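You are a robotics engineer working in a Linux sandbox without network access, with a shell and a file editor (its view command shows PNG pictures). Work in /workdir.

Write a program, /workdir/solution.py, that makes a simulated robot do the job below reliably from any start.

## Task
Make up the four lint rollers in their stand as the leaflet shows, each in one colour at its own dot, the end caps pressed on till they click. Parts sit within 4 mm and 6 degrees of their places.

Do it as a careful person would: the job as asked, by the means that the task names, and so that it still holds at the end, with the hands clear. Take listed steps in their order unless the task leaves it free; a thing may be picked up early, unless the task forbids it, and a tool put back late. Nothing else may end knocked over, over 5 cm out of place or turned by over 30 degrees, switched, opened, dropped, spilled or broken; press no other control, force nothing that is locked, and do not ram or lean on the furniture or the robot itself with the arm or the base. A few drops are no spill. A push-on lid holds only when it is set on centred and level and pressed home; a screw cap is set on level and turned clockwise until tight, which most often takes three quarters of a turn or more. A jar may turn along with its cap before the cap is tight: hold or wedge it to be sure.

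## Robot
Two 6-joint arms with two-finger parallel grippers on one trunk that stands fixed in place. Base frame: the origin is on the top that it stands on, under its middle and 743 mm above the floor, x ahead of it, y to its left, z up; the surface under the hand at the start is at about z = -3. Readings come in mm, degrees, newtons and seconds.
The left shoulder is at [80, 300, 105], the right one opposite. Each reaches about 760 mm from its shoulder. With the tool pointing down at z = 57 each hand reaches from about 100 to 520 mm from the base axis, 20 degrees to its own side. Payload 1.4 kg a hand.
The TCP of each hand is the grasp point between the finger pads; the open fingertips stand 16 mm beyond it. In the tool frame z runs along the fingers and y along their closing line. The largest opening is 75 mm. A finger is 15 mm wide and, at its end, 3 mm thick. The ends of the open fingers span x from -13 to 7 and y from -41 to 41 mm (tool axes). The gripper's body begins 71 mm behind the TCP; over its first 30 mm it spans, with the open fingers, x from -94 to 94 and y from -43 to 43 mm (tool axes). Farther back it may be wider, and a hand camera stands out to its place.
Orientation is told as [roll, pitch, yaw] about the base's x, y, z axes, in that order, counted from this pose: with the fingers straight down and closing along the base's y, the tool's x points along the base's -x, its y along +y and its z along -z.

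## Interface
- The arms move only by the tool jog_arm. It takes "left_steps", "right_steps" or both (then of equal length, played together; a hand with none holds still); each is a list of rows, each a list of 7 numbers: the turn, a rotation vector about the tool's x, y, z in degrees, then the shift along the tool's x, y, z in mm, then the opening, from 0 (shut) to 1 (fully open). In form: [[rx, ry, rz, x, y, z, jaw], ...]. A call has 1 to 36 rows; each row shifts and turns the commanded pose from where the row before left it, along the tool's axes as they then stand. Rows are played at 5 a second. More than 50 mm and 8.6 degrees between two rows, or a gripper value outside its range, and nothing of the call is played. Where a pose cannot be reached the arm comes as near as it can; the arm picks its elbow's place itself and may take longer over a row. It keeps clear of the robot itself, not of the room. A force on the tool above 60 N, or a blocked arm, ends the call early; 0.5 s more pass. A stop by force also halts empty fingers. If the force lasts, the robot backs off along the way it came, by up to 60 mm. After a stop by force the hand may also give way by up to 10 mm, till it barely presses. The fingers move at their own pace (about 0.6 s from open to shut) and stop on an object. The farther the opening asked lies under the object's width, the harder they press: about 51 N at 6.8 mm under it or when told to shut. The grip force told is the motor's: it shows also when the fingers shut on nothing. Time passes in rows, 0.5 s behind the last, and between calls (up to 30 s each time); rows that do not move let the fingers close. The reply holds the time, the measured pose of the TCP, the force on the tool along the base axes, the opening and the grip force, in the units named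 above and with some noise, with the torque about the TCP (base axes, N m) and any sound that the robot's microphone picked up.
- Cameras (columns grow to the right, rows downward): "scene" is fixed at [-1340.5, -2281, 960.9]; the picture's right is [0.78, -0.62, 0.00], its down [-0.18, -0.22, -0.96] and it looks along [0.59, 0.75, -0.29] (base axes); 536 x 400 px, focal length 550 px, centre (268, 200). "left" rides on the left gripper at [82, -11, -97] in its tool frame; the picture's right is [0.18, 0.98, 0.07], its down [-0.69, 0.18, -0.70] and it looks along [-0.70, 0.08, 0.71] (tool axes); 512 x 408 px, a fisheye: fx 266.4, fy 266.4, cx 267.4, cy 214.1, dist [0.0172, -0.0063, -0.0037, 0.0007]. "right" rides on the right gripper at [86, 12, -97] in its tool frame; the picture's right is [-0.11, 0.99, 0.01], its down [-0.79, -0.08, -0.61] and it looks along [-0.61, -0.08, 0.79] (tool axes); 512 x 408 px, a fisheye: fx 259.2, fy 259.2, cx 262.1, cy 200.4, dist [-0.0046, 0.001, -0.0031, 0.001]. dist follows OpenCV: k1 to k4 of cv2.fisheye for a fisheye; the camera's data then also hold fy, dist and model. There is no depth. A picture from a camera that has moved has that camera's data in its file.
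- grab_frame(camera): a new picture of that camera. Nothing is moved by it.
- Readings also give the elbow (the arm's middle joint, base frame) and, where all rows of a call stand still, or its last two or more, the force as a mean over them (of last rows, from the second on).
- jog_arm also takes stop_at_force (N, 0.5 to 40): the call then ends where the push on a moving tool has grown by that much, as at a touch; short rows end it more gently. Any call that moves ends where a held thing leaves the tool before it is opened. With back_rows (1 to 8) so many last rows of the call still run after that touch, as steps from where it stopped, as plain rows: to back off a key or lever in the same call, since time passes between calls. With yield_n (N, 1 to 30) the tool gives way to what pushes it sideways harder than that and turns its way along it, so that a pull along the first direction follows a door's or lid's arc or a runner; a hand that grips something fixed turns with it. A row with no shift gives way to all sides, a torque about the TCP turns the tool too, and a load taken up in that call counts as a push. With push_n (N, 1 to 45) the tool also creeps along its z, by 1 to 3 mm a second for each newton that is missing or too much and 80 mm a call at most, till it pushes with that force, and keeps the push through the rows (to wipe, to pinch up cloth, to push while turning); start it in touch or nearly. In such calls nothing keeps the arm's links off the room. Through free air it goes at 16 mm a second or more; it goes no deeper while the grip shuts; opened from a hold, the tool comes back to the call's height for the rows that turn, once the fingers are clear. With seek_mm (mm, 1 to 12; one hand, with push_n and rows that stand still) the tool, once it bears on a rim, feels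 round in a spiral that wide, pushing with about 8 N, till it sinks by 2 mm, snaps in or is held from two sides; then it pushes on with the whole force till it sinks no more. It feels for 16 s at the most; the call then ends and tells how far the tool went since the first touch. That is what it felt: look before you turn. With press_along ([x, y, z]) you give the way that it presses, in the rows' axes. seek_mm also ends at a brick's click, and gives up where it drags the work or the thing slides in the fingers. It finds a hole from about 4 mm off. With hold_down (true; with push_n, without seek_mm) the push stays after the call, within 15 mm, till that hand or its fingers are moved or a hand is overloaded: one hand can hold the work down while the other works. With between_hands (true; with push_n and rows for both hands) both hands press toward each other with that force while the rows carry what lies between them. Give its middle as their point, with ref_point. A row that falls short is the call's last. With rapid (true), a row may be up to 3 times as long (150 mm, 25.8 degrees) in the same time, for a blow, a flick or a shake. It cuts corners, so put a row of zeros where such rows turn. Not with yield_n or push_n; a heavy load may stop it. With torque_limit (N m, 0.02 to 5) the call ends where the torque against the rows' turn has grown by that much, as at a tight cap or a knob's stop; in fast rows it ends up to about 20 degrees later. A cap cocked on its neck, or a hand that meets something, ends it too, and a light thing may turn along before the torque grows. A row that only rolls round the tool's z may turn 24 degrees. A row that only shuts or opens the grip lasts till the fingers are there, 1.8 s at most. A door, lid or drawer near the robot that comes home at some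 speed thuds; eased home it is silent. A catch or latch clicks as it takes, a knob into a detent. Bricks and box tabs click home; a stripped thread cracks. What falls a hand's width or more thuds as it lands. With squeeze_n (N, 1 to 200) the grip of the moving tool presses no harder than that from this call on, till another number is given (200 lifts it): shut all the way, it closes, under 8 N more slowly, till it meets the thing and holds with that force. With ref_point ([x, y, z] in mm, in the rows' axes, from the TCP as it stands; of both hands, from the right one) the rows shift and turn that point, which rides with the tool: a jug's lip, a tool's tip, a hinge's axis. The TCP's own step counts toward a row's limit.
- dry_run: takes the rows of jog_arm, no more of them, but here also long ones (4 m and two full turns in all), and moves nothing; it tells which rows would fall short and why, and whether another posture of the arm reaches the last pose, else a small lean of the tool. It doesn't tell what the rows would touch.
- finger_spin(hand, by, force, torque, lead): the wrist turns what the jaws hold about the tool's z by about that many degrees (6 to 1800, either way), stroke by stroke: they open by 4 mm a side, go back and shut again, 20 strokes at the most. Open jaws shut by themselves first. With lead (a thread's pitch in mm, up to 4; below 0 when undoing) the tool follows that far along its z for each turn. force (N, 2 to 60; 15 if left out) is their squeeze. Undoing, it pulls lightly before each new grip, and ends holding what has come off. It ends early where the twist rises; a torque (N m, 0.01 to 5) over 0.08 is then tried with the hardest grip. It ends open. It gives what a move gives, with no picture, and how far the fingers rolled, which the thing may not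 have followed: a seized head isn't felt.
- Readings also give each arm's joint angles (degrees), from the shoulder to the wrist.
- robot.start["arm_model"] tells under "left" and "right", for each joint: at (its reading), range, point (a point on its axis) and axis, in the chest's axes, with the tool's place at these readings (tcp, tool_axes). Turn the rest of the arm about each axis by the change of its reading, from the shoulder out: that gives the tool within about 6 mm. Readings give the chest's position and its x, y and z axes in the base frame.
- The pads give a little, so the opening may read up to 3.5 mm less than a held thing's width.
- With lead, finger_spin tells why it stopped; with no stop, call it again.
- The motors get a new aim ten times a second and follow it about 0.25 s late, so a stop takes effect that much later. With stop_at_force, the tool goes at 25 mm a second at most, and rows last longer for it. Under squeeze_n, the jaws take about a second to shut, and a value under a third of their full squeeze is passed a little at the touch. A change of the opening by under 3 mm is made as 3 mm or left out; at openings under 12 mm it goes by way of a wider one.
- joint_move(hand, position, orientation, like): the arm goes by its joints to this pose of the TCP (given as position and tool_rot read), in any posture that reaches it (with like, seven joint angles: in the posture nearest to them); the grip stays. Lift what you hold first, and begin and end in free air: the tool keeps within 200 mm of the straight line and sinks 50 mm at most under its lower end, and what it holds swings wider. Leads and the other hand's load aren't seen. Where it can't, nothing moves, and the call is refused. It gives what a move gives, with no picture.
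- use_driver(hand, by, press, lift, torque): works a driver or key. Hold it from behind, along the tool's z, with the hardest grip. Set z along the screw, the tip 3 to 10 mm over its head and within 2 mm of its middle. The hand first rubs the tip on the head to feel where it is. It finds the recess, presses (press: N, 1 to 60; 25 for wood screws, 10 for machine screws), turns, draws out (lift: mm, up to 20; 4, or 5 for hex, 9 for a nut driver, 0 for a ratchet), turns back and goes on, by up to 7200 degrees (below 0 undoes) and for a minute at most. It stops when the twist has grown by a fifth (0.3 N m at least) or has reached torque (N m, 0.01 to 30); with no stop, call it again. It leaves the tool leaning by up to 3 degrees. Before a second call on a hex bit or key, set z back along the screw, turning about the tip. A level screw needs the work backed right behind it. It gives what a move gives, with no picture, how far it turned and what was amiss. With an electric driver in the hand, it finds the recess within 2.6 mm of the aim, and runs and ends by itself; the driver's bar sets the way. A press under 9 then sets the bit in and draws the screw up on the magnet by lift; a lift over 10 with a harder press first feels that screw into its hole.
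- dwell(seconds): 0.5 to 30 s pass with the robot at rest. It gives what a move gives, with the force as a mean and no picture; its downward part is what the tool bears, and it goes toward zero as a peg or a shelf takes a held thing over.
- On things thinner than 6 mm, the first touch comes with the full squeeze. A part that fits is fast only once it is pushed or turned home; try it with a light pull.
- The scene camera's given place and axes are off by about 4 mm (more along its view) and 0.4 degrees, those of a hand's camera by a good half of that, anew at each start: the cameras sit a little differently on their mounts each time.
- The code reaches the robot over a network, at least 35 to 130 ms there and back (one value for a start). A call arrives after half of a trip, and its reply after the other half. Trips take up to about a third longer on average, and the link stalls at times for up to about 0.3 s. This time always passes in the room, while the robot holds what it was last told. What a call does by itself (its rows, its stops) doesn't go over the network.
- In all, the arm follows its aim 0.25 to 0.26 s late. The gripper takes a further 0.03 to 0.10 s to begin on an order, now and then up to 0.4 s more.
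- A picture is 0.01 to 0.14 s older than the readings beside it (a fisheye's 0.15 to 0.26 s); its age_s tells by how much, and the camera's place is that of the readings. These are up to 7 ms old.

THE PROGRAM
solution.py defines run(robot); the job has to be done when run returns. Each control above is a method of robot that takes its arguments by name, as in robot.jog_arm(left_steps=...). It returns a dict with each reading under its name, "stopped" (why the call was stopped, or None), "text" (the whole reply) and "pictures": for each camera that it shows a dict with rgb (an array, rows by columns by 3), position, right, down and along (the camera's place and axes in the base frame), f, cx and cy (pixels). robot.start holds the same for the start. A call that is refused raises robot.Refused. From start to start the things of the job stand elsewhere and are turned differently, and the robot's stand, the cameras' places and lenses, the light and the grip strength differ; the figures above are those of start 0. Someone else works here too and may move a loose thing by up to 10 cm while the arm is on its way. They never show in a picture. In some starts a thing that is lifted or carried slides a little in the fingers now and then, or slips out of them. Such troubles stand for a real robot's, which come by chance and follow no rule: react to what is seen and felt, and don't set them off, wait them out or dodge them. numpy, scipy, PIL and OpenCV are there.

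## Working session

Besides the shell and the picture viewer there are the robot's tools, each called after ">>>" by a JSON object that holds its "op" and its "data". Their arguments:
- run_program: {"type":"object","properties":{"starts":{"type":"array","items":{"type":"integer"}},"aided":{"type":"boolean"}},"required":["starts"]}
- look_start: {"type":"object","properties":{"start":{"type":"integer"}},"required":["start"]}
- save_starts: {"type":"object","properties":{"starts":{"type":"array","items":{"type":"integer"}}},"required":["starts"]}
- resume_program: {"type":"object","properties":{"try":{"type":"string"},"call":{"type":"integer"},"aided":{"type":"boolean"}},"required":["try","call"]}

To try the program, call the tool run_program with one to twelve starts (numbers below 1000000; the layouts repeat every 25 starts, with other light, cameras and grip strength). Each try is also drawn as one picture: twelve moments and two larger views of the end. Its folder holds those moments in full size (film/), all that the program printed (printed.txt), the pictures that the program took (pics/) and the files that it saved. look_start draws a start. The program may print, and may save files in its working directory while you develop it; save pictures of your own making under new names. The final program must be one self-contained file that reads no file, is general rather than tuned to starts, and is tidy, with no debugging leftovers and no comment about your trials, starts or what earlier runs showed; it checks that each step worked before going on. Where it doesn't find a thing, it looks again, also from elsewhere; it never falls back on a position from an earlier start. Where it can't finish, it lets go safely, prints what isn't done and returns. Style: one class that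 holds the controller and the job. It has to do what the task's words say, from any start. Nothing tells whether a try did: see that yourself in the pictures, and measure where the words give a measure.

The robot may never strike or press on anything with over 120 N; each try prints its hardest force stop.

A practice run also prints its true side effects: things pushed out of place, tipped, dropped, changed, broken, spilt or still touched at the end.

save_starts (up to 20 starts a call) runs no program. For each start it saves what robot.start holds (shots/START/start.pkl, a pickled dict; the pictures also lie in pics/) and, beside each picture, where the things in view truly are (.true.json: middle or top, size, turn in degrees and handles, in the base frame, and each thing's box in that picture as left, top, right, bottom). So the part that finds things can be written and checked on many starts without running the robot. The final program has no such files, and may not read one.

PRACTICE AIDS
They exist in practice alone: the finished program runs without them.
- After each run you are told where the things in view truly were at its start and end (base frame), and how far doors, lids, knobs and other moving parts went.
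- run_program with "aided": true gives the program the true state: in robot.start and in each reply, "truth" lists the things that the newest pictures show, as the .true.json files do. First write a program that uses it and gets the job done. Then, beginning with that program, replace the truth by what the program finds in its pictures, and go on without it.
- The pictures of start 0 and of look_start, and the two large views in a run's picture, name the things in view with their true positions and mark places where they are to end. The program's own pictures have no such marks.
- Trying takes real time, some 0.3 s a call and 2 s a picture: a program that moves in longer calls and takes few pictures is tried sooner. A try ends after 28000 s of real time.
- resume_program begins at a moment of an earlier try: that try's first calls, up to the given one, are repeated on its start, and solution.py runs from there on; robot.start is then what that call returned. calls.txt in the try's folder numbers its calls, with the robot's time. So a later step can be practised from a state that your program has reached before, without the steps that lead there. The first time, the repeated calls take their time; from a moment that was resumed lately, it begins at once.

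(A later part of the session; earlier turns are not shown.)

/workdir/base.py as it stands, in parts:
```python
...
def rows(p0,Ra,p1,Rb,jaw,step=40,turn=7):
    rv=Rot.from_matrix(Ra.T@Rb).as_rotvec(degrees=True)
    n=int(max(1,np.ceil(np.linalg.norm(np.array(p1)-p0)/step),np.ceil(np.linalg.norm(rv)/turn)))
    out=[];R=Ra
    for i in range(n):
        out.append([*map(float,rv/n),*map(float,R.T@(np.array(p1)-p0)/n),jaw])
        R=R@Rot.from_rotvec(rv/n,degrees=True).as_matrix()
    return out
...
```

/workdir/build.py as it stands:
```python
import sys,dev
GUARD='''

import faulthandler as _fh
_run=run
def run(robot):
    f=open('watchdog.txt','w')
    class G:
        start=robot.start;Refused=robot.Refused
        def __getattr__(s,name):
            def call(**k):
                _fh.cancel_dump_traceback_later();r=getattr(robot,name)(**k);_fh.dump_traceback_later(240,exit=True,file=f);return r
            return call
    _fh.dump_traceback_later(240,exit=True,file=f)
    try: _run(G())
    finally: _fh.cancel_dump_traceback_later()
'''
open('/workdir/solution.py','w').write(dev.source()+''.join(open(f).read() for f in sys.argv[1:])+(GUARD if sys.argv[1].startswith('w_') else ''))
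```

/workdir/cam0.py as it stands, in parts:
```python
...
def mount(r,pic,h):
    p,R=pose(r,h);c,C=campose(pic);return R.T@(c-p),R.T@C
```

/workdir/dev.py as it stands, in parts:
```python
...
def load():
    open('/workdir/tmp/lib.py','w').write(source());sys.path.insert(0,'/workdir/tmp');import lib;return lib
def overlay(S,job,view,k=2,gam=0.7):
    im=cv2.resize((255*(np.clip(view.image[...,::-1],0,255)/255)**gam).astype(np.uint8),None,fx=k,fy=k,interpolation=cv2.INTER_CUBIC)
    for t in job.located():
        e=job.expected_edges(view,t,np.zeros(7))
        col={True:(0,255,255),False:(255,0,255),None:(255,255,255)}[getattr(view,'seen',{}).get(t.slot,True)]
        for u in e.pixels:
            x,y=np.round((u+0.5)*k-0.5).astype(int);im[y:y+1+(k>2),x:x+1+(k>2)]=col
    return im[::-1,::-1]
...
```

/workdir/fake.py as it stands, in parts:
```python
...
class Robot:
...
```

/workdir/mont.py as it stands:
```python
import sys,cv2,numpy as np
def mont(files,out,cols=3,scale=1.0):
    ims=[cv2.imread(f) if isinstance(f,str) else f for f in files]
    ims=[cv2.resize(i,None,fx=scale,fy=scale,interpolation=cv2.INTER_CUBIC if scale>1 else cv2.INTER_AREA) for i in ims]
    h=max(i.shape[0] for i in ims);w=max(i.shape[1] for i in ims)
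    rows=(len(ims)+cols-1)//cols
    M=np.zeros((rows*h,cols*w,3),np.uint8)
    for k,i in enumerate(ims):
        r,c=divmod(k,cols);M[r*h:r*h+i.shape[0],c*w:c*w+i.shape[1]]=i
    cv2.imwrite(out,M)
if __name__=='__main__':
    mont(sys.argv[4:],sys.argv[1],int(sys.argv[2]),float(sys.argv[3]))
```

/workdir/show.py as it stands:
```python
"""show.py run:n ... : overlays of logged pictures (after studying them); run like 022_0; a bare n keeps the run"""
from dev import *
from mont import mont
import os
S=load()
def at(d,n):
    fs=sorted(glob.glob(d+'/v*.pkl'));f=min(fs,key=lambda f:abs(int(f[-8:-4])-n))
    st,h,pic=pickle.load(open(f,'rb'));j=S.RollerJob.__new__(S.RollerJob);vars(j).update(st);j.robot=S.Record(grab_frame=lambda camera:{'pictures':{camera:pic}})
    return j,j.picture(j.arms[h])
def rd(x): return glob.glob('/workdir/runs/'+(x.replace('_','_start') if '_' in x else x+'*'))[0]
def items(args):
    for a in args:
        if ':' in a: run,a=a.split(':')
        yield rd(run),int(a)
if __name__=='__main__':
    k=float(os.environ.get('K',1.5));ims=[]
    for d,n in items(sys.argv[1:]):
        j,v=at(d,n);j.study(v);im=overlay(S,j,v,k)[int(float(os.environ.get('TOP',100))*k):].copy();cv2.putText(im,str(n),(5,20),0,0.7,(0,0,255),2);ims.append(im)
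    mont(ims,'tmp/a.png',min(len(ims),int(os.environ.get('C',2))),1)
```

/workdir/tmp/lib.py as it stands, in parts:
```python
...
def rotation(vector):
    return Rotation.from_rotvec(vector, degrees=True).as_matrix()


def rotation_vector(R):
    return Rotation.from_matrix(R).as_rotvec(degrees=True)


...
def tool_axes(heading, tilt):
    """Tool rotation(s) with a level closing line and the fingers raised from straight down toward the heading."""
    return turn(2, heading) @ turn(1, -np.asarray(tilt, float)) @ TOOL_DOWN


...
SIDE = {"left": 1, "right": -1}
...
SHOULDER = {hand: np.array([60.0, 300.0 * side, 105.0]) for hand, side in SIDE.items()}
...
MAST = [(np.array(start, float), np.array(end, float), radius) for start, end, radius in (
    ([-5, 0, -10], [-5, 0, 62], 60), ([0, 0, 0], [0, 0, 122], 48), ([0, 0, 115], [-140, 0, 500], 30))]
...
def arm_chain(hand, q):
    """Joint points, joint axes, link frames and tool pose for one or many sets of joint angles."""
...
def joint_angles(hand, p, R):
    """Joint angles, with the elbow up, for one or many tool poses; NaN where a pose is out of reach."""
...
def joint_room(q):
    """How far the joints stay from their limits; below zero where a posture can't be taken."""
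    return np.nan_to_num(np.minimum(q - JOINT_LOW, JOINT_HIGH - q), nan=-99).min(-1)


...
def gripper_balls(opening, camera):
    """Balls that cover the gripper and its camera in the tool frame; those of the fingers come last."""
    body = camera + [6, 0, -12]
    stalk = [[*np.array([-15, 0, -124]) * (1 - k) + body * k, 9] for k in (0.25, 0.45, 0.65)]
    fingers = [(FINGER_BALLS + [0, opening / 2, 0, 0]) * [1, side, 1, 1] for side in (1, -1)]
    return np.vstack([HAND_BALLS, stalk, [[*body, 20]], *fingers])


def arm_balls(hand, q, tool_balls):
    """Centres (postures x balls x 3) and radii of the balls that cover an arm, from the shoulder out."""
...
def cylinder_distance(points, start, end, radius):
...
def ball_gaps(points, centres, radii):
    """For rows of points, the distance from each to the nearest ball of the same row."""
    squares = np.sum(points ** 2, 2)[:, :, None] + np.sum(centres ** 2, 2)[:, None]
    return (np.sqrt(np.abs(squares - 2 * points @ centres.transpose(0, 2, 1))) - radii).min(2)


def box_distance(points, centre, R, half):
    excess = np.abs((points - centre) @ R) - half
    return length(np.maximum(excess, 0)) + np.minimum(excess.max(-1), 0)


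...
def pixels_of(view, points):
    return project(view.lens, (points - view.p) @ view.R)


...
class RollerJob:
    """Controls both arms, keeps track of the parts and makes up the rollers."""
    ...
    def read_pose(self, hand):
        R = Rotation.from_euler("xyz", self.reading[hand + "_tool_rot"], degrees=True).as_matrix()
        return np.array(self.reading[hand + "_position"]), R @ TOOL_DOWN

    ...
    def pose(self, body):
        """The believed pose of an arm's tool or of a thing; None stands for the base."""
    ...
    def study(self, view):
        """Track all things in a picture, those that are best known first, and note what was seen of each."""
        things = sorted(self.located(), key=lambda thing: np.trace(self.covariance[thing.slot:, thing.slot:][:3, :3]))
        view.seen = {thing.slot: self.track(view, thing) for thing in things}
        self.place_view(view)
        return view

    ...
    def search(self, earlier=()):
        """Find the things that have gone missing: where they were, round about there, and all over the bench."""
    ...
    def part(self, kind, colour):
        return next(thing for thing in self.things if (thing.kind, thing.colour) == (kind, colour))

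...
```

```bash
cd /workdir && cat > w_guard.py <<'EOF'

import pickle,time
def run(robot):
    j=RollerJob(robot);rng=np.random.default_rng(1);out=[];t0=time.time()
    for hand,count in (('right',700),('left',250)):
        arm=j.arms[hand];N=200000
        p=rng.uniform([-30,-480,5],[300,120,260],(N,3));p[:N//2,2]=rng.uniform(5,70,N//2);p[:,1]*=-SIDE[hand]
        q=joint_angles(hand,p,tool_axes(rng.uniform(-180,180,N),rng.uniform(5,100,N)));q=q[joint_room(q)>-3];q=q[rng.permutation(len(q))[:8000]]
        c,r=arm_balls(hand,q,gripper_balls(75,arm.mount[0]))
        own=(ball_gaps(c[:,14:],c[:,:6],r[:6])-r[14:]).min(1)
        bar=(box_distance(c[:,11:],np.array([20,0,0]),np.eye(3),np.array([60,300,40]))-r[11:]).min(1)
        mast=np.min([(cylinder_distance(c,*m)-r).min(1) for m in MAST],0)
        low=(c[...,2]-r)[:,2:].min(1)>-8
        sel=np.r_[np.flatnonzero(low&(own<8))[:count//3],np.flatnonzero(low&(bar<15))[:count//2],np.flatnonzero(low&(mast<25))[:count//6]]
        print(hand,len(sel))
        for i in sel:
            if time.time()-t0>900: break
            path=arm.q+(q[i]-arm.q)*(1-np.linspace(1,0,31)[1:,None]**1.8);ch=arm_chain(hand,path);P,R=j.read_pose(hand);rows=[]
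            for a,B in zip(ch.p,ch.R):
                sw,sh=rotation_vector(R.T@B).round(2),((a-P)@R).round(1);rows.append(np.r_[sw,sh,1].tolist());P,R=P+R@sh,R@rotation(sw)
            try: text=robot.dry_run(**{hand+'_steps':rows})['text']
            except robot.Refused as e: text='REFUSED '+str(e)
            out.append((hand,path,text))
    pickle.dump((out,{h:a.mount for h,a in j.arms.items()}),open('guard.pkl','wb'));print(len(out),time.time()-t0)
EOF
python build.py w_guard.py && cat > /tmp/s.py <<'EOF'
import sys,os;sys.path.insert(0,'/workdir');os.chdir('/workdir/tmp')
import fake,pickle,solution
fake.Robot.dry_run=lambda s,**k:{'text':''}
solution.run(fake.Robot(pickle.load(open('/workdir/shots/1/start.pkl','rb'))))
EOF
OMP_NUM_THREADS=1 timeout 100 python /tmp/s.py
```

```text
right 699
left 249
948 2.1243865489959717
```

>>> {"op": "run_program", "data": {"starts": [5], "aided": true}}

```text
start 5: the program ran to its end; ended at 59 s after 948 calls; force stops 0; side effects: none; picture: runs/023_start5/film.png
truly, at the start (base frame, mm): roller stand middle [260.0, -114.0, 15.0], turned -90.0 degrees; orange roller handle middle [274.0, -436.0, 20.0], turned -98.0 degrees; orange guard ring middle [355.0, -211.0, 1.0], turned 30.0 degrees; roller core middle [306.0, 292.0, 43.0], turned 123.0 degrees; sticky refill middle [584.0, 199.0, 43.0], turned -175.0 degrees; blue roller handle middle [288.0, -340.0, 20.0], turned -98.0 degrees; blue guard ring middle [377.0, -58.0, 1.0], turned -132.0 degrees; roller core middle [439.0, 339.0, 43.0], turned -80.0 degrees; sticky refill middle [385.0, 239.0, 43.0], turned 39.0 degrees; green roller handle middle [267.0, -487.0, 20.0], turned -98.0 degrees; green guard ring middle [485.0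, 255.0, 1.0], turned 164.0 degrees; roller core middle [133.0, 2.0, 43.0], turned -151.0 degrees; sticky refill middle [445.0, 132.0, 43.0], turned -17.0 degrees; red roller handle middle [281.0, -388.0, 20.0], turned -98.0 degrees; red guard ring middle [381.0, -140.0, 1.0], turned -87.0 degrees; roller core middle [196.0, 123.0, 43.0], turned -22.0 degrees
truly, at the end (base frame, mm): roller stand middle [260.0, -114.0, 15.0], turned -90.0 degrees; orange roller handle middle [274.0, -436.0, 20.0], turned -98.0 degrees; orange guard ring middle [355.0, -211.0, 1.0], turned 30.0 degrees; roller core middle [306.0, 292.0, 43.0], turned 123.0 degrees; sticky refill middle [584.0, 199.0, 43.0], turned -175.0 degrees; blue roller handle middle [288.0, -340.0, 20.0], turned -98.0 degrees; blue guard ring middle [377.0, -58.0, 1.0], turned -132.0 degrees; roller core middle [439.0, 339.0, 43.0], turned -80.0 degrees; sticky refill middle [385.0, 239.0, 43.0], turned 39.0 degrees; green roller handle middle [267.0, -487.0, 20.0], turned -98.0 degrees; green guard ring middle [485.0, 255.0, 1.0], turned 164.0 degrees; roller core middle [133.0, 2.0, 43.0], turned -151.0 degrees; sticky refill middle [445.0, 132.0, 43.0], turned -17.0 degrees; red roller handle middle [281.0, -388.0, 20.0], turned -98.0 degrees; red guard ring middle [381.0, -140.0, 1.0], turned -87.0 degrees; roller core middle [196.0, 123.0, 43.0], turned -22.0 degrees
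right 699
left 249
948 136.15012335777283
```

```bash
cd /workdir && cat > t18.py <<'EOF'
from dev import *
import re,collections
S=load()
out,mount=pickle.load(open('runs/023_start5/guard.pkl','rb'))
names=['base']*2+['upper']*4+['fore']*5+['wrist']*3+['hand']*3+['palm']*9+['stalk']*3+['cam']+['fing']*22
def parse(text):
    m=re.search(r'\(row (\d+): ([^;]*);',text)
    return (int(m.group(1)),m.group(2)) if m else (31,'ok')
def feats(h,q):
    c,r=S.arm_balls(h,q,S.gripper_balls(75,mount[h][0]))
    g=lambda x,o:(x.min(1),[names[o+i] for i in x.argmin(1)])
    return dict(base=g(S.ball_gaps(c[:,11:],c[:,:2],r[:2])-r[11:],11),upper=g(S.ball_gaps(c[:,11:],c[:,2:6],r[2:6])-r[11:],11),mast=g(np.min([S.cylinder_distance(c,*m)-r for m in S.MAST],0),0),
      plate=g(S.box_distance(c[:,11:],S.SHOULDER[h]*[1,1,0],np.eye(3),np.array([42,105,14]))-r[11:],11)),c,r
if __name__=='__main__':
    print(collections.Counter(parse(t)[1] for _,_,t in out))
    print([t for _,_,t in out if 'body' in t][0][:400]);print([t for _,_,t in out if parse(t)[1]=='ok'][0][:300])
    for why in set(parse(t)[1] for _,_,t in out):
        F=[]
        for h,path,t in out:
            k,w=parse(t)
            if w==why: f=feats(h,path[min(k,30)-1][None])[0];F.append([f[x][0][0] for x in f])
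        F=np.array(F);print(why,len(F))
        for i,x in enumerate(f):
            m=F.argmin(1)==i
            if m.any(): print('   ',x,m.sum(),np.percentile(F[m,i],[0,5,25,50,75,95,100]).round())
EOF
OMP_NUM_THREADS=1 python t18.py
```

```text
Counter({"the arm would meet the robot's body": 680, 'ok': 268})
right hand would fall short: row 22, 23, 24, 25, 26, 27 (row 22: the arm would meet the robot's body; short by 6.0 mm and 0.0 degrees; no clear posture reaches the last pose from here; it does with the tool turned by [-24.0, 17.0, -4.0] degrees about the base axes)
every row is in reach
ok 268
    base 59 [-10.  -3.   0.   3.   7.  20.  28.]
    upper 6 [-14. -13.  -7.  -4.   4.  41.  53.]
    mast 189 [-26. -21.  -7.   4.  17.  45.  93.]
    plate 14 [ 1.  4. 19. 28. 34. 43. 47.]
the arm would meet the robot's body 680
    base 296 [-14. -12.  -7.  -4.  -1.  15.  23.]
    upper 76 [-18. -15. -12.  -7.  -1.   4.  14.]
    mast 295 [-38. -32. -26. -22. -15.  -7.  99.]
    plate 13 [-6. -4.  4. 11. 15. 32. 33.]
```

```bash
cd /workdir && cat > t19.py <<'EOF'
from t18 import *
from mont import mont
B=[];Fr=[]
for h,path,t in out:
    k,w=parse(t);f,c,r=feats(h,path);g=np.array([f[x][0] for x in f]);c=c*[1,-S.SIDE[h],1]
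    Fr+=list(c[:k-1,29])
    if k<=30:
        gg=g[:,k-1]
        if min(gg[0],gg[1],gg[2]+10)>4: B.append(c[k-1,29]);print(h[0],k,path[k-1].round().astype(int),gg.round().astype(int),f['base'][1][k-1],f['plate'][1][k-1],'cam',c[k-1,29].round().astype(int),'tcp',(S.arm_chain(h,path[k-1]).p*[1,-S.SIDE[h],1]).round().astype(int))
EOF
OMP_NUM_THREADS=1 python t19.py | head -60
```

```text
r 22 [-99 -27  48  71   4  92] [ 18  47 172  37] fing fing cam [ 150 -484  168] tcp [  66 -450   67]
r 17 [ 72 -23  46  73 -14 -84] [11 39 48 38] fing fing cam [ 197 -214  151] tcp [ 104 -168   65]
r 23 [-79 -48  56  65  19  43] [ 6 34 72 36] fing fing cam [ 138 -329  128] tcp [  56 -417   66]
r 22 [ 97 -22  47  70 -21 -95] [19 52 24 28] fing fing cam [ 139 -140  129] tcp [  25 -153   56]
r 25 [-71 -30  58  57 -16 -69] [  8  59 138   5] fing fing cam [   3 -413  107] tcp [ 111 -427   27]
r 22 [-52 -49  63  58  34  53] [ 9 51 81 27] palm fing cam [ 149 -320   83] tcp [  85 -434   48]
r 24 [-33 -44  59  64  38  70] [  6  43 133  31] fing fing cam [ 172 -303   90] tcp [ 117 -422   58]
r 23 [ -89  -20   50   68  -19 -106] [ 21  53 191   9] fing fing cam [ -36 -469  110] tcp [  76 -449   36]
r 18 [-104  -34   50   65   -9  -35] [  7   6 159  38] cam fing cam [   3 -323  156] tcp [  29 -422   67]
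r 23 [ 96 -51  64  59  48  61] [13 51 94 35] palm cam cam [  17 -220   69] tcp [ 146 -178   62]
r 22 [-36 -37  65  54  47  71] [ 21  57 140  27] palm fing cam [ 171 -330   47] tcp [ 104 -446   34]
r 20 [-78 -29  49  65   2  21] [ 19  14 147  34] cam fing cam [ 125 -332  164] tcp [  95 -419   64]
r 27 [ 68 -23  56  39  -9 -24] [ 5 44 34 64] cam fing cam [ 119 -233   98] tcp [ 126 -120   24]
r 20 [109 -17  42  76  26  98] [25 48 -5 43] fing fing cam [ -80 -151  126] tcp [  42 -148   68]
r 18 [ 96 -29  48  69  -8 -59] [ 6 36 33 41] fing fing cam [ 142 -221  166] tcp [  61 -170   71]
r 20 [ 79 -28  48  64 -11 -53] [23 50 47 36] fing fing cam [ 151 -240  153] tcp [  91 -157   64]
r 22 [-88 -35  54  61   7  30] [ 16  26 131  23] cam fing cam [ 129 -343  143] tcp [  67 -424   54]
r 23 [ 72 -43  66  33  39  38] [ 43  73 114  33] cam cam cam [  67 -180   65] tcp [ 198 -150   59]
r 17 [ 72 -23  46  73 -14 -84] [11 39 48 38] fing fing cam [ 197 -214  151] tcp [ 104 -168   65]
r 23 [ 49 -50  70  21 -22 -15] [15 57 91 33] cam cam cam [ 115 -228   65] tcp [ 163 -102   64]
r 22 [ 35 -53  70  26  18  14] [ 15  57 181  33] cam cam cam [ 116 -231   65] tcp [ 250 -215   56]
r 22 [ 75 -42  65  30 -38 -35] [19 74 22 34] cam cam cam [  95 -210   68] tcp [ 31 -91  61]
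r 22 [ 97 -22  47  70 -21 -95] [19 52 24 28] fing fing cam [ 139 -140  129] tcp [  25 -153   56]
r 24 [ 91 -37  65  30  11  16] [13 64  6 39] cam cam cam [  22 -219   73] tcp [  79 -104   28]
r 27 [127 -39  70  33  35  49] [46 56 29 31] hand fing cam [ -47 -245   41] tcp [  12 -126   15]
r 23 [ 96 -51  64  59  48  61] [13 51 94 35] palm cam cam [  17 -220   69] tcp [ 146 -178   62]
r 25 [ 70 -21  56  54 -37 -86] [39 82 18 26] fing fing cam [ 166 -191   63] tcp [  53 -127   25]
r 28 [ 79  44 -20  73  34 102] [302 206  99 258] fing fing cam [ 84 171  58] tcp [198 111  16]
r 27 [ 68 -23  56  39  -9 -24] [ 5 44 34 64] cam fing cam [ 119 -233   98] tcp [ 126 -120   24]
r 30 [  66  -16   51   66  -27 -111] [30 60 37 11] fing fing cam [ 208 -167   85] tcp [  87 -141   30]
r 20 [109 -17  42  76  26  98] [25 48 -5 43] fing fing cam [ -80 -151  126] tcp [  42 -148   68]
r 18 [ 96 -29  48  69  -8 -59] [ 6 36 33 41] fing fing cam [ 142 -221  166] tcp [  61 -170   71]
r 27 [ 51 -31  68  46 -59 -80] [38 59 49 15] hand cam cam [ 136 -225   22] tcp [  51 -121   36]
r 20 [ 79 -28  48  64 -11 -53] [23 50 47 36] fing fing cam [ 151 -240  153] tcp [  91 -157   64]
r 27 [  96  -23   49   69  -10 -111] [21 45 31 29] fing fing cam [ 152 -108  143] tcp [  57 -139   52]
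r 20 [ 89 -25  48  69  20  80] [12 45 52 33] fing fing cam [ -36 -152  134] tcp [  78 -156   60]
r 27 [ 92 -27  55  59 -29 -83] [20 65 35 13] fing fing cam [ 132 -174   91] tcp [  10 -152   37]
r 23 [ 71 -55  69  29  19  15] [ 9 59 87 36] cam cam cam [  64 -214   70] tcp [ 166 -126   64]
r 22 [ 75 -42  65  30 -38 -35] [19 74 22 34] cam cam cam [  95 -210   68] tcp [ 31 -91  61]
r 24 [ 91 -37  65  30  11  16] [13 64  6 39] cam cam cam [  22 -219   73] tcp [  79 -104   28]
l 22 [ 95 -20  44  75  22 103] [ 23  49 193  38] fing fing cam [ -51 -456  134] tcp [  69 -451   66]
l 18 [-61 -30  51  65  12  58] [ 7 45 92 28] fing fing cam [ 169 -281  145] tcp [ 125 -185   57]
l 18 [ 91 -28  48  71  -8 -75] [  4  36 161  38] fing fing cam [ 175 -431  162] tcp [  75 -435   67]
l 19 [ 80 -28  51  63 -20 -63] [ 18  54 149  29] fing fing cam [ 173 -395  128] tcp [  67 -446   56]
l 26 [ 53 -62  76  44 -62 -54] [ 5 34 54 -6] hand cam cam [ 113 -371   22] tcp [  22 -468   57]
l 18 [ 93 -31  48  69 -12 -60] [  6  37 153  42] fing fing cam [ 158 -401  158] tcp [  55 -430   71]
l 22 [-67 -18  51  66  23 100] [20 58 42  4] fing fing cam [ 210 -193   97] tcp [  95 -154   32]
l 24 [-94 -27  48  66  16  76] [16 50 33 32] fing fing cam [ 151 -181  142] tcp [  43 -151   61]
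l 18 [-61 -30  51  65  12  58] [ 7 45 92 28] fing fing cam [ 169 -281  145] tcp [ 125 -185   57]
l 25 [-91 -24  51  63  -8 -86] [20 60 33 15] fing fing cam [ -64 -141  140] tcp [  35 -147   43]
l 27 [-100  -20   55   53  -10  -79] [35 81  7 10] fing fing cam [ -81 -164  107] tcp [  20 -141   16]
l 23 [-43 -34  60  55  23  64] [ 13  63 108  -2] fing fing cam [ 169 -304   92] tcp [ 140 -186   27]
l 24 [ -88  -17   49   67  -23 -106] [29 60 28 11] fing fing cam [-20 -94  99] tcp [  91 -145   36]
l 22 [-73 -46  64  46 -52 -51] [ 32  73 126  31] cam cam cam [  71 -191   65] tcp [ 208 -191   76]
l 22 [-67 -18  51  66  23 100] [20 58 42  4] fing fing cam [ 210 -193   97] tcp [  95 -154   32]
l 24 [-94 -27  48  66  16  76] [16 50 33 32] fing fing cam [ 151 -181  142] tcp [  43 -151   61]
```

```bash
cd /workdir && cat > t19.py <<'EOF'
from t18 import *
from scipy.optimize import minimize
B=[];Fr=[]
for h,path,t in out:
    k,w=parse(t);f,c,r=feats(h,path);g=np.array([f[x][0] for x in f]);c=c*[1,-S.SIDE[h],1]
    if g[3,k-2]<70: Fr.append(c[k-2,11:])
    if k<=30:
        gg=g[:,k-1]
        if min(gg[0],gg[1],gg[2]+10)>3 and gg[3]<100: B.append(c[k-1,11:])
B,Fr,r=np.array(B),np.array(Fr),r[11:]
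def gap(C,x): return (S.box_distance(C,np.array([60+x[4],-300,0]),np.eye(3),np.abs(x[:3]))-r).min(1)-x[3]
loss=lambda x:np.logaddexp(0,gap(B,x)/2).sum()*3+np.logaddexp(0,-gap(Fr,x)/2).sum()
for x0 in ([42,105,14,30,0],[5,100,5,45,0]):
    x=minimize(loss,x0,method='Nelder-Mead').x;print(x,loss(x),np.percentile(gap(B,x),[50,90,97,100]),np.percentile(gap(Fr,x),[0,2,5,20]))
x=np.array([0,110,0,52,0.]);print(np.percentile(gap(B,x),[50,90,97,100]),np.percentile(gap(Fr,x),[0,2,5,20]))
# own base / upper arm: by the part that is nearest
R={}
for h,path,t in out:
    k,w=parse(t);f,c,rr=feats(h,path);c=c*[1,-S.SIDE[h],1];pl=gap(c[:,11:],x)
    for key in ('base','upper','mast'):
        i=f[key][0][:k-1].argmin();R.setdefault((key,f[key][1][i]),[[],[]])[0].append(f[key][0][i])
    if k<=30 and pl[k-1]>6:
        key=min(('base','upper','mast'),key=lambda a:f[a][0][k-1]+15*(a=='mast'));R.setdefault((key,f[key][1][k-1]),[[],[]])[1].append(f[key][0][k-1])
for k,(a,b) in sorted(R.items()):
    if len(b)>2: print(k,'free lowest',np.percentile(a,[0,10,30]).round(),'blocked highest',len(b),np.percentile(b,[50,90,100]).round())
EOF
OMP_NUM_THREADS=1 python t19.py
```

```text
[ 7.97 78.13 24.96 43.   -0.  ] 1006.233851542681 [-5.01 38.67 59.92 76.48] [-15.83  -9.62  -6.23  -0.03]
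[-0.   68.29 21.06 53.6  -0.02] 999.8725312280233 [-3.28 35.76 61.6  73.19] [-18.2   -8.56  -6.37   0.31]
[ 0.25 41.78 68.5  73.17] [-30.17 -21.05 -12.7    3.5 ]
('base', 'cam') free lowest [-10.   1.   9.] blocked highest 123 [-3.  3. 15.]
('base', 'fing') free lowest [-5. -2.  3.] blocked highest 129 [-6. -0. 11.]
('base', 'palm') free lowest [-0.  1.  4.] blocked highest 8 [ 0. 13. 13.]
('mast', 'cam') free lowest [-29. -20. -13.] blocked highest 92 [-21.  -9.  -7.]
('mast', 'fing') free lowest [-29. -18.  -8.] blocked highest 153 [-22. -12.  99.]
('mast', 'hand') free lowest [-18.  -8.   6.] blocked highest 4 [-12. -11. -11.]
('mast', 'palm') free lowest [-24. -21. -19.] blocked highest 16 [-23. -18. -14.]
('mast', 'wrist') free lowest [-23. -18. -10.] blocked highest 10 [-27. -25. -22.]
('upper', 'cam') free lowest [-14.   4.  27.] blocked highest 72 [-8.  1.  4.]
```

```bash
cd /workdir && cat > t20.py <<'EOF'
from t18 import *
from scipy.optimize import minimize
B=[];Fr=[];I=[]
for h,path,t in out:
    k,w=parse(t);f,c,r=feats(h,path);g=np.array([f[x][0] for x in f]);c[...,1]=-abs(c[...,1])
    if g[3,k-2]<70: Fr.append(c[k-2,11:])
    if k<=30:
        gg=g[:,k-1]
        if min(gg[0],gg[1],gg[2])>3: B.append(c[k-1,11:]);I.append((h,k,path[k-1].round(),gg.round()))
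B,Fr,r=np.array(B),np.array(Fr),r[11:]
def gap(C,x): return (S.box_distance(C,np.array([60,-300,0]),np.eye(3),np.abs(x[:3]))-r).min(1)-x[3]
loss=lambda x:np.logaddexp(0,gap(B,x)/2).sum()*4+np.logaddexp(0,-gap(Fr,x)/2).sum()
x=minimize(loss,[5,80,20,45],method='Nelder-Mead').x;print(x,loss(x),np.percentile(gap(B,x),[50,90,97,100]),np.percentile(gap(Fr,x),[0,2,5,20]))
for i in np.argsort(-gap(B,x))[:5]: print(I[i],gap(B,x)[i])
g2=lambda C:(S.cylinder_distance(C,np.array([60,-425,0.]),np.array([60,-175,0.]),62)-r).min(1)
print(np.percentile(g2(B),[50,90,97,100]),np.percentile(g2(Fr),[0,2,5,20]))
EOF
OMP_NUM_THREADS=1 python t20.py
```

```text
[-0.   62.86 17.15 60.34] 1261.399503535427 [-5.43 33.96 59.54 70.33] [-24.13 -10.67  -7.74  -1.08]
('right', 20, array([-47., -33.,  46.,  61.,  -8., -21.]), array([  6.,   3., 136.,  89.])) 70.32792748679758
('right', 17, array([-81., -35.,  44.,  62., -10., -21.]), array([  9.,   4., 124.,  81.])) 59.885397509742134
('right', 24, array([ 29., -23.,  46.,  58.,  -3., -15.]), array([  3.,   3., 185.,  76.])) 59.50244255584603
('right', 22, array([ 95., -29.,  46.,  57.,  -0.,  -1.]), array([ 3.,  6., 27., 74.])) 55.89496243290306
('right', 22, array([ 95., -29.,  46.,  57.,  -0.,  -1.]), array([ 3.,  6., 27., 74.])) 55.89496243290306
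[-10.01  38.76  58.6   61.47] [-20.92 -17.28 -12.62  -2.17]
```

```bash
cd /workdir && sed -i 's/if min(gg\[0\],gg\[1\],gg\[2\])>3:/if min(gg[0],gg[1]-6,gg[2])>3:/' t20.py && cat >> t20.py <<'EOF'
for L,R in ((115,62),(120,66),(125,68),(125,72)):
    g2=lambda C:(S.cylinder_distance(C,np.array([60,-300-L,0.]),np.array([60,-300+L,0.]),R)-r).min(1)
    print(L,R,np.percentile(g2(B),[50,90,97,100]),np.percentile(g2(Fr),[0,2,5,20]))
EOF
OMP_NUM_THREADS=1 python t20.py
```

```text
[ 83.96 159.89 104.56 -48.88] 324.224968078251 [-3.97  0.43 22.1  35.35] [-12.77  -7.44  -4.82   2.06]
('right', 19, array([ 39., -39.,  56.,  38., -23., -22.]), array([  3.,  47., 129.,  82.])) 35.35094429218645
('right', 27, array([ 68., -23.,  56.,  39.,  -9., -24.]), array([ 5., 44., 34., 64.])) 22.099242721652864
('right', 27, array([ 68., -23.,  56.,  39.,  -9., -24.]), array([ 5., 44., 34., 64.])) 22.099242721652864
('right', 27, array([  96.,  -23.,   49.,   69.,  -10., -111.]), array([21., 45., 31., 29.])) 2.530739301332922
('right', 22, array([ 35., -53.,  70.,  26.,  18.,  14.]), array([ 15.,  57., 181.,  33.])) 1.1375306709966893
[-11.37  -0.31  26.29  51.13] [-20.92 -17.28 -12.62  -2.17]
115 62 [-7.87 -0.31 32.   51.13] [-20.92 -11.83  -8.41  -0.7 ]
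120 66 [-12.07  -4.31  28.    47.13] [-24.92 -16.83 -13.12  -5.39]
125 68 [-14.91  -6.31  24.65  45.13] [-26.92 -20.65 -16.4   -7.81]
125 72 [-17.87 -10.31  22.    41.13] [-30.92 -21.84 -18.48 -11.18]
```

```bash
cd /workdir && sed -n '/^216 MOVE/,/^275 /p' runs/022_start0/log.txt | cut -c1-150 | tail -n +8 | head -50; cat > t21.py <<'EOF'
from show import *
d=rd(sys.argv[1]);last=None
for f in sorted(glob.glob(d+'/v*.pkl')):
    st=pickle.load(open(f,'rb'))[0];s=st['stand'];ref=np.mean([t.p for t in st['things'] if t.kind=='cap'],0);p=(s.p-ref)[:2]
    if last is None or np.linalg.norm(p-last)>0.8: print(f[-8:-4],p,end='; ');last=p
EOF
python t21.py 022_5
```

```text
231    glide [214.  -90.1  81.6] err [-0.8 -0.   0.3] F [-1.6, 0.2, 1.5]
232  jaws [ 0 35] 27.4 30.2
233    glide [214.1 -89.8 127.8] err [ 0.2 -0.5 -2.9] F [0.4, -0.9, -2.6]
235   look left seen 8 missed ghandle ('| held', False) [62.09  0.02 35.01] [-0.91 -0.   -0.42]
237   look left seen 8 missed ghandle ('| held', False) [62.09  0.02 35.01] [-0.91 -0.   -0.42]
239   look left seen 8 missed ghandle ('| held', False) [62.09  0.02 35.01] [-0.91 -0.   -0.42]
243   look left seen 7 missed ghandle ('| held', False) [62.09  0.02 35.01] [-0.91 -0.   -0.42]
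245   look left seen 7 missed ghandle ('| held', False) [62.09  0.02 35.01] [-0.91 -0.   -0.42]
247   look left seen 7 missed ghandle ('| held', False) [62.09  0.02 35.01] [-0.91 -0.   -0.42]
249    glide [ 210.3 -172.   121.3] err [-0.8  1.3 -1. ] F [1.0, -0.1, 1.1]
251   look left seen 8 missed ghandle ('| held', False) [62.09  0.02 35.01] [-0.91 -0.   -0.42]
252   look right seen 0 missed ('| held', None) [62.09  0.02 35.01] [-0.91 -0.   -0.42]
253    glide [ 210.3 -172.   121.3] err [-2.1 -0.  -0.9] F [0.8, -0.2, 1.5]
255   look left seen 8 missed ghandle ('| held', False) [62.09  0.02 35.01] [-0.91 -0.   -0.42]
256   look right seen 0 missed ('| held', None) [62.09  0.02 35.01] [-0.91 -0.   -0.42]
257    glide [ 210.3 -171.9  121.3] err [-1.5 -0.6  0.6] F [0.6, -0.6, -0.4]
259   look left seen 8 missed ghandle ('| held', False) [62.09  0.02 35.01] [-0.91 -0.   -0.42]
260   look right seen 0 missed ('| held', None) [62.09  0.02 35.01] [-0.91 -0.   -0.42]
261    glide [ 210.3 -171.9  121.3] err [ 0.4  1.4 -2.2] F [-0.5, 0.5, -1.4]
263   look left seen 8 missed ghandle ('| held', False) [62.09  0.02 35.01] [-0.91 -0.   -0.42]
264   look right seen 0 missed ('| held', None) [62.09  0.02 35.01] [-0.91 -0.   -0.42]
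265    glide [ 210.3 -171.9  121.3] err [ 0.5  1.  -1.6] F [0.6, 0.9, -1.3]
267   look left seen 8 missed ghandle ('| held', False) [62.09  0.02 35.01] [-0.91 -0.   -0.42]
268   look right seen 0 missed ('| held', None) [62.09  0.02 35.01] [-0.91 -0.   -0.42]
269    glide [ 210.3 -171.9  121.3] err [ 0.8 -0.2  0.1] F [0.0, -0.2, 0.9]
271   look left seen 7 missed oring ghandle ('| held', False) [62.09  0.02 35.01] [-0.91 -0.   -0.42]
272   look right seen 0 missed ('| held', None) [62.09  0.02 35.01] [-0.91 -0.   -0.42]
273    glide [ 210.3 -171.8  121.3] err [ 0.9 -0.4  0.5] F [0.3, -1.5, -1.3]
275   look left seen 7 missed oring ghandle ('| held', False) [62.09  0.02 35.01] [-0.91 -0.   -0.42]
0082 [-189.02  -31.35]; 0090 [-187.67  -29.97]; 0105 [-183.79  -30.61]; 0114 [-185.97  -30.65]; 0123 [-186.1   -28.89]; 0139 [-187.77  -31.54]; 0154 [-188.64  -31.71]; 0168 [-188.07  -30.44]; 0180 [-186.96  -29.33]; 0186 [-186.52  -28.55]; 0191 [-186.43  -27.61]; 0223 [-184.64  -26.9 ]; 0230 [-182.82  -27.07]; 0250 [-182.61  -28.23]; 0276 [-182.85  -27.32]; 
```

```bash
cd /workdir && sed -n '/^130 MOVE/,/^241 MOVE/p' runs/022_start5/log.txt | cut -c1-130 | grep -v "look" | sed 's/  */ /g' | awk '/glide/{printf "\n%s",$0;next}{printf " |%s",$0}' | cut -c1-170 | sed -n '8,26p;40,62p'; OMP_NUM_THREADS=1 K=1.3 TOP=0 C=3 python show.py 022_0:235 251 252 022_5:168 180 230
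```

```text
157 glide [272.3 -79.9 140.6] err [-1. -0.3 -1.8] F [-0.2, 0.7, 1.4] |157 over mouth 1.2 [-1.05 -0.43] |157 over mouth 1.2 [-1.05 -0.43]
158 glide [271.3 -80.3 126.6] err [1.2 1.7 7.4] F [-2.4, -3.9, 5.4] |158 over mouth -3.4 [1.55 3.15]
159 glide [272.4 -79.9 146.6] err [ 0.5 -0.4 0.7] F [-1.7, -0.3, -3.0]
163 glide [269.4 -74.6 149.1] err [ 1.3 -0.2 1.2] F [-0.9, -0.8, -2.5]
164 glide [272.2 -77.5 141.1] err [0.6 0.7 1.2] F [-0.7, 0.9, 1.6] |164 over mouth 4.3 [0.76 0.79] |164 over mouth 4.3 [0.76 0.79]
165 glide [272.7 -76.8 127.1] err [1. 1.1 6.8] F [-3.5, -3.6, 5.5] |165 over mouth -4.1 [2.77 3.17]
166 glide [272.2 -77.5 147.1] err [-0.4 0.2 -0.2] F [0.0, 0.0, -3.5]
170 glide [270.6 -75.4 149.1] err [ 0.5 -0.4 0.8] F [2.1, 1.7, 1.7]
171 glide [273.4 -78.9 141. ] err [0. 0.4 1.2] F [-1.3, 0.3, 0.8] |171 over mouth 4.3 [0.46 0.17] |171 over mouth 4.3 [0.46 0.17]
172 glide [273.4 -78.6 127. ] err [0.7 2.1 7.1] F [-4.6, -1.9, 5.4] |172 over mouth -3.7 [2.03 3.89]
173 glide [273.3 -78.3 147. ] err [ 0.8 1. -0.2] F [-0.7, -0.4, -3.0]
177 glide [270.7 -73.5 149.2] err [ 0.9 0.2 -1.1] F [-0.2, -1.7, -1.5]
178 glide [273.9 -75.7 141.2] err [-0.4 0.7 0. ] F [-1.5, 1.1, 0.5] |178 over mouth 3.0 [0.12 1.32] |178 over mouth 3.0 [0.12 1.32]
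179 glide [273.5 -75.1 127.2] err [ 0.8 0.6 -0.3] F [0.5, -0.4, 1.9] |179 over mouth -11.3 [0.66 1.86] |181 over mouth -10.6 [0.08 1.14] |181 over mouth -10.6 [0.08 1.14]
182 glide [273.9 -75.6 109.7] err [-0.2 0.6 2.1] F [-1.0, 1.3, 1.8] |183 jaws [24.89] 24.4 0.1
184 glide [ 240.3 -109.1 125.1] err [-0. 0.9 -1.7] F [1.7, -0.9, -2.9] |187 over mouth -27.2 [-0.02 0.2 ] |187 over mouth -27.2 [-0.02 0.2 ] |187 placed 0.044047294550419
192 glide [ 251.9 -476.9 37.5] err [-0.8 -1.4 1. ] F [2.7, -2.4, 0.2]
195 glide [ 247. -476.6 24.7] err [-1.2 -1.7 -0.2] F [1.0, 0.7, 1.1]
196 glide [ 247. -476.6 24.7] err [-2.2 -0.9 0.2] F [-2.8, 0.6, -0.5]
231 glide [ 278.4 -139.9 106.5] err [-0.5 -0.8 0.2] F [-0.9, -1.9, -1.9]
232 glide [ 278.6 -145.4 98.5] err [-1.6 0.9 -0.4] F [-0.8, 3.1, 1.1] |232 over mouth 2.6 [-1.01 -0.53] |232 over mouth 2.6 [-1.01 -0.53]
233 glide [ 277. -144.4 84.5] err [0.3 0.5 0.8] F [-0.6, 0.0, 2.3] |233 over mouth -10.2 [-0.64 0.39] |235 over mouth -9.7 [-1.11 1.73] |235 over mouth -9.7 [-1.11 1.73]
236 glide [ 278. -143.8 67.1] err [-0.6 1.4 1.1] F [-3.0, -0.4, 4.3] |237 jaws [41.06] 41.6 0.1
238 glide [ 231.1 -139.6 84.3] err [-0.8 -0.8 -1.1] F [1.3, -3.1, -0.7] |241 over mouth -27.8 [0.03 0.03] |241 over mouth -27.8 [0.03 0.03] |241 placed -0.492366428548936
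```

View /workdir/tmp/a.png

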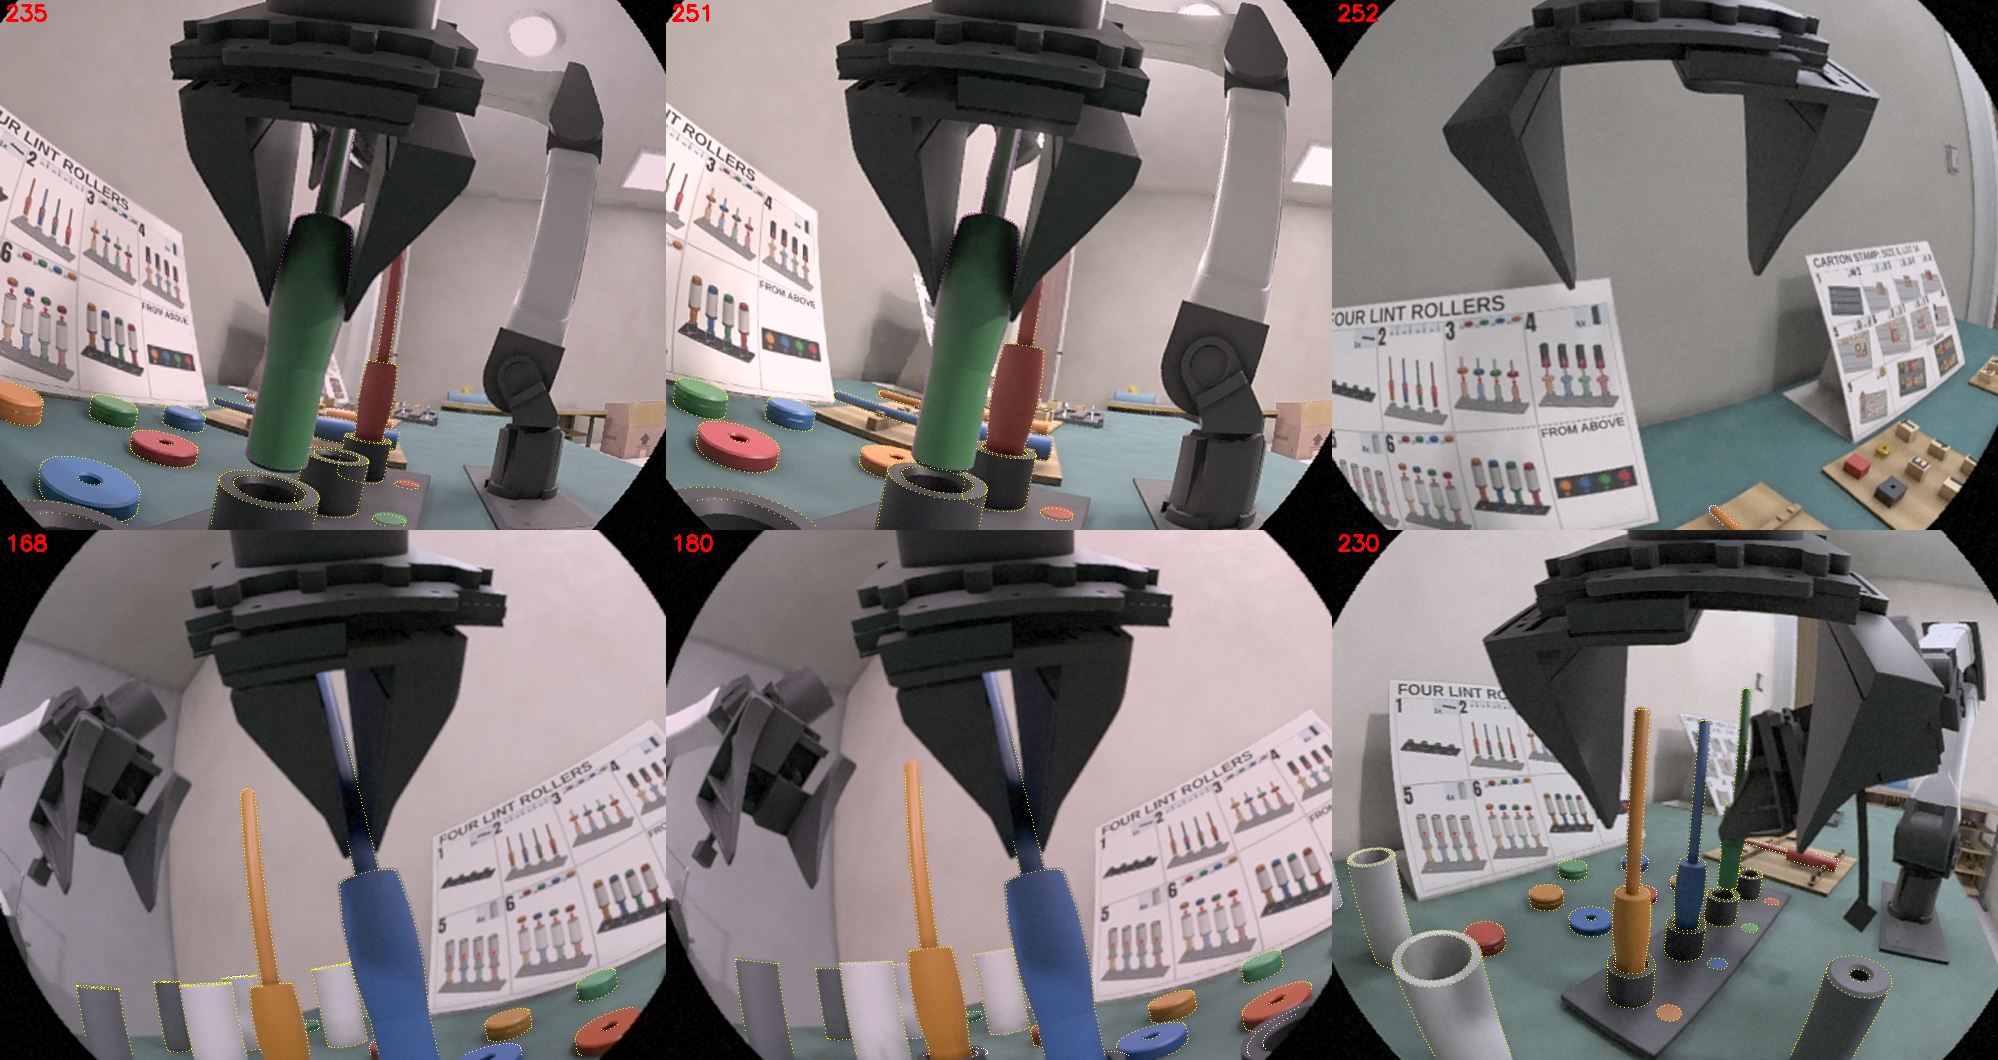

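```bash
cd /workdir && cat > zoom.py <<'EOF'
"""zoom.py run:n ... : close-up round the foot of the held thing (or env T=kind,colour)"""
from show import *
ims=[];W=int(os.environ.get('W',50));k=int(os.environ.get('K',5))
for d,n in items(sys.argv[1:]):
    j,v=at(d,n);j.study(v);t=j.part(*os.environ['T'].split(',')) if 'T' in os.environ else [a.held for a in j.arms.values() if a.held][0]
    u=S.pixels_of(v,j.pose(t)[0]+S.Z*float(os.environ.get('UP',0)));im=np.pad(overlay(S,j,v,k)[::-1,::-1],((W*k,W*k),(W*k,W*k),(0,0)));x,y=(np.clip(u,0,[511,407])*k).astype(int)
    im=im[y:y+2*W*k,x:x+2*W*k][::-1,::-1].copy();cv2.putText(im,str(n),(5,20),0,0.7,(0,0,255),2);ims.append(im)
mont(ims,'tmp/a.png',min(len(ims),int(os.environ.get('C',3))),1)
EOF
sed -n '/^130 MOVE/,/^187 MOVE/p' runs/022_start5/log.txt | grep look | cut -c1-120; OMP_NUM_THREADS=1 python zoom.py 022_5:155 162 169 176 181 187; for s in 0 2 4 5; do awk '/MOVE/{if(n)printf "%s:%d ",m,n;m=$5;n=0} /look/&&/held/{n++} END{print ""}' runs/022_start$s/log.txt; done
```

```text
136   look right seen 10 missed
139   look right seen 8 missed
145   look right seen 10 missed ('| held', True) [100.83   0.26  34.73] [-0.95  0.01 -0.3 ]
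151   look right seen 9 missed ('| held', True) [100.66   0.22  35.48] [-0.95  0.01 -0.31]
154   look right seen 12 missed ('| held', True) [100.59   0.24  35.56] [-0.95  0.01 -0.31]
155   look left seen 13 missed ('| held', True) [100.41   0.93  34.78] [-0.97  0.02 -0.26]
161   look right seen 10 missed ('| held', True) [100.73   0.39  34.61] [-0.96  0.01 -0.27]
162   look left seen 13 missed ('| held', True) [100.85   0.47  34.55] [-0.96  0.01 -0.26]
168   look right seen 10 missed ('| held', True) [100.87   0.34  34.39] [-0.96  0.01 -0.26]
169   look left seen 13 missed ('| held', True) [101.11   1.02  33.74] [-0.97  0.01 -0.25]
175   look right seen 10 missed ('| held', True) [101.26   0.41  33.49] [-0.97  0.01 -0.26]
176   look left seen 13 missed ('| held', True) [101.34   0.48  33.4 ] [-0.97  0.01 -0.25]
180   look right seen 11 missed ('| held', True) [101.26   0.45  33.3 ] [-0.97  0.01 -0.25]
181   look left seen 13 missed ('| held', True) [101.25   0.46  33.22] [-0.97  0.01 -0.25]
186   look left seen 13 missed
187   look right seen 14 missed
rhandle:10 ghandle:10 rhandle:6 ghandle:45 ghandle:16 ohandle:8 bhandle:6 bring:8 oring:2 
ohandle:8 bhandle:6 ghandle:8 rhandle:6 bring:6 rring:6 oring:2 
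ohandle:6 bhandle:8 ghandle:8 rhandle:6 oring:6 rring:9 bring:7 
ohandle:8 bhandle:12 ghandle:12 rhandle:8 oring:6 bring:6 rring:6 gring:2 Traceback (most recent call last):
  File "/workdir/zoom.py", line 5, in <module>
    j,v=at(d,n);j.study(v);t=j.part(*os.environ['T'].split(',')) if 'T' in os.environ else [a.held for a in j.arms.values() if a.held][0]
                                                                                           ~~~~~~~~~~~~~~~~~~~~~~~~~~~~~~~~~~~~~~~~~~~^^^
IndexError: list index out of range
```

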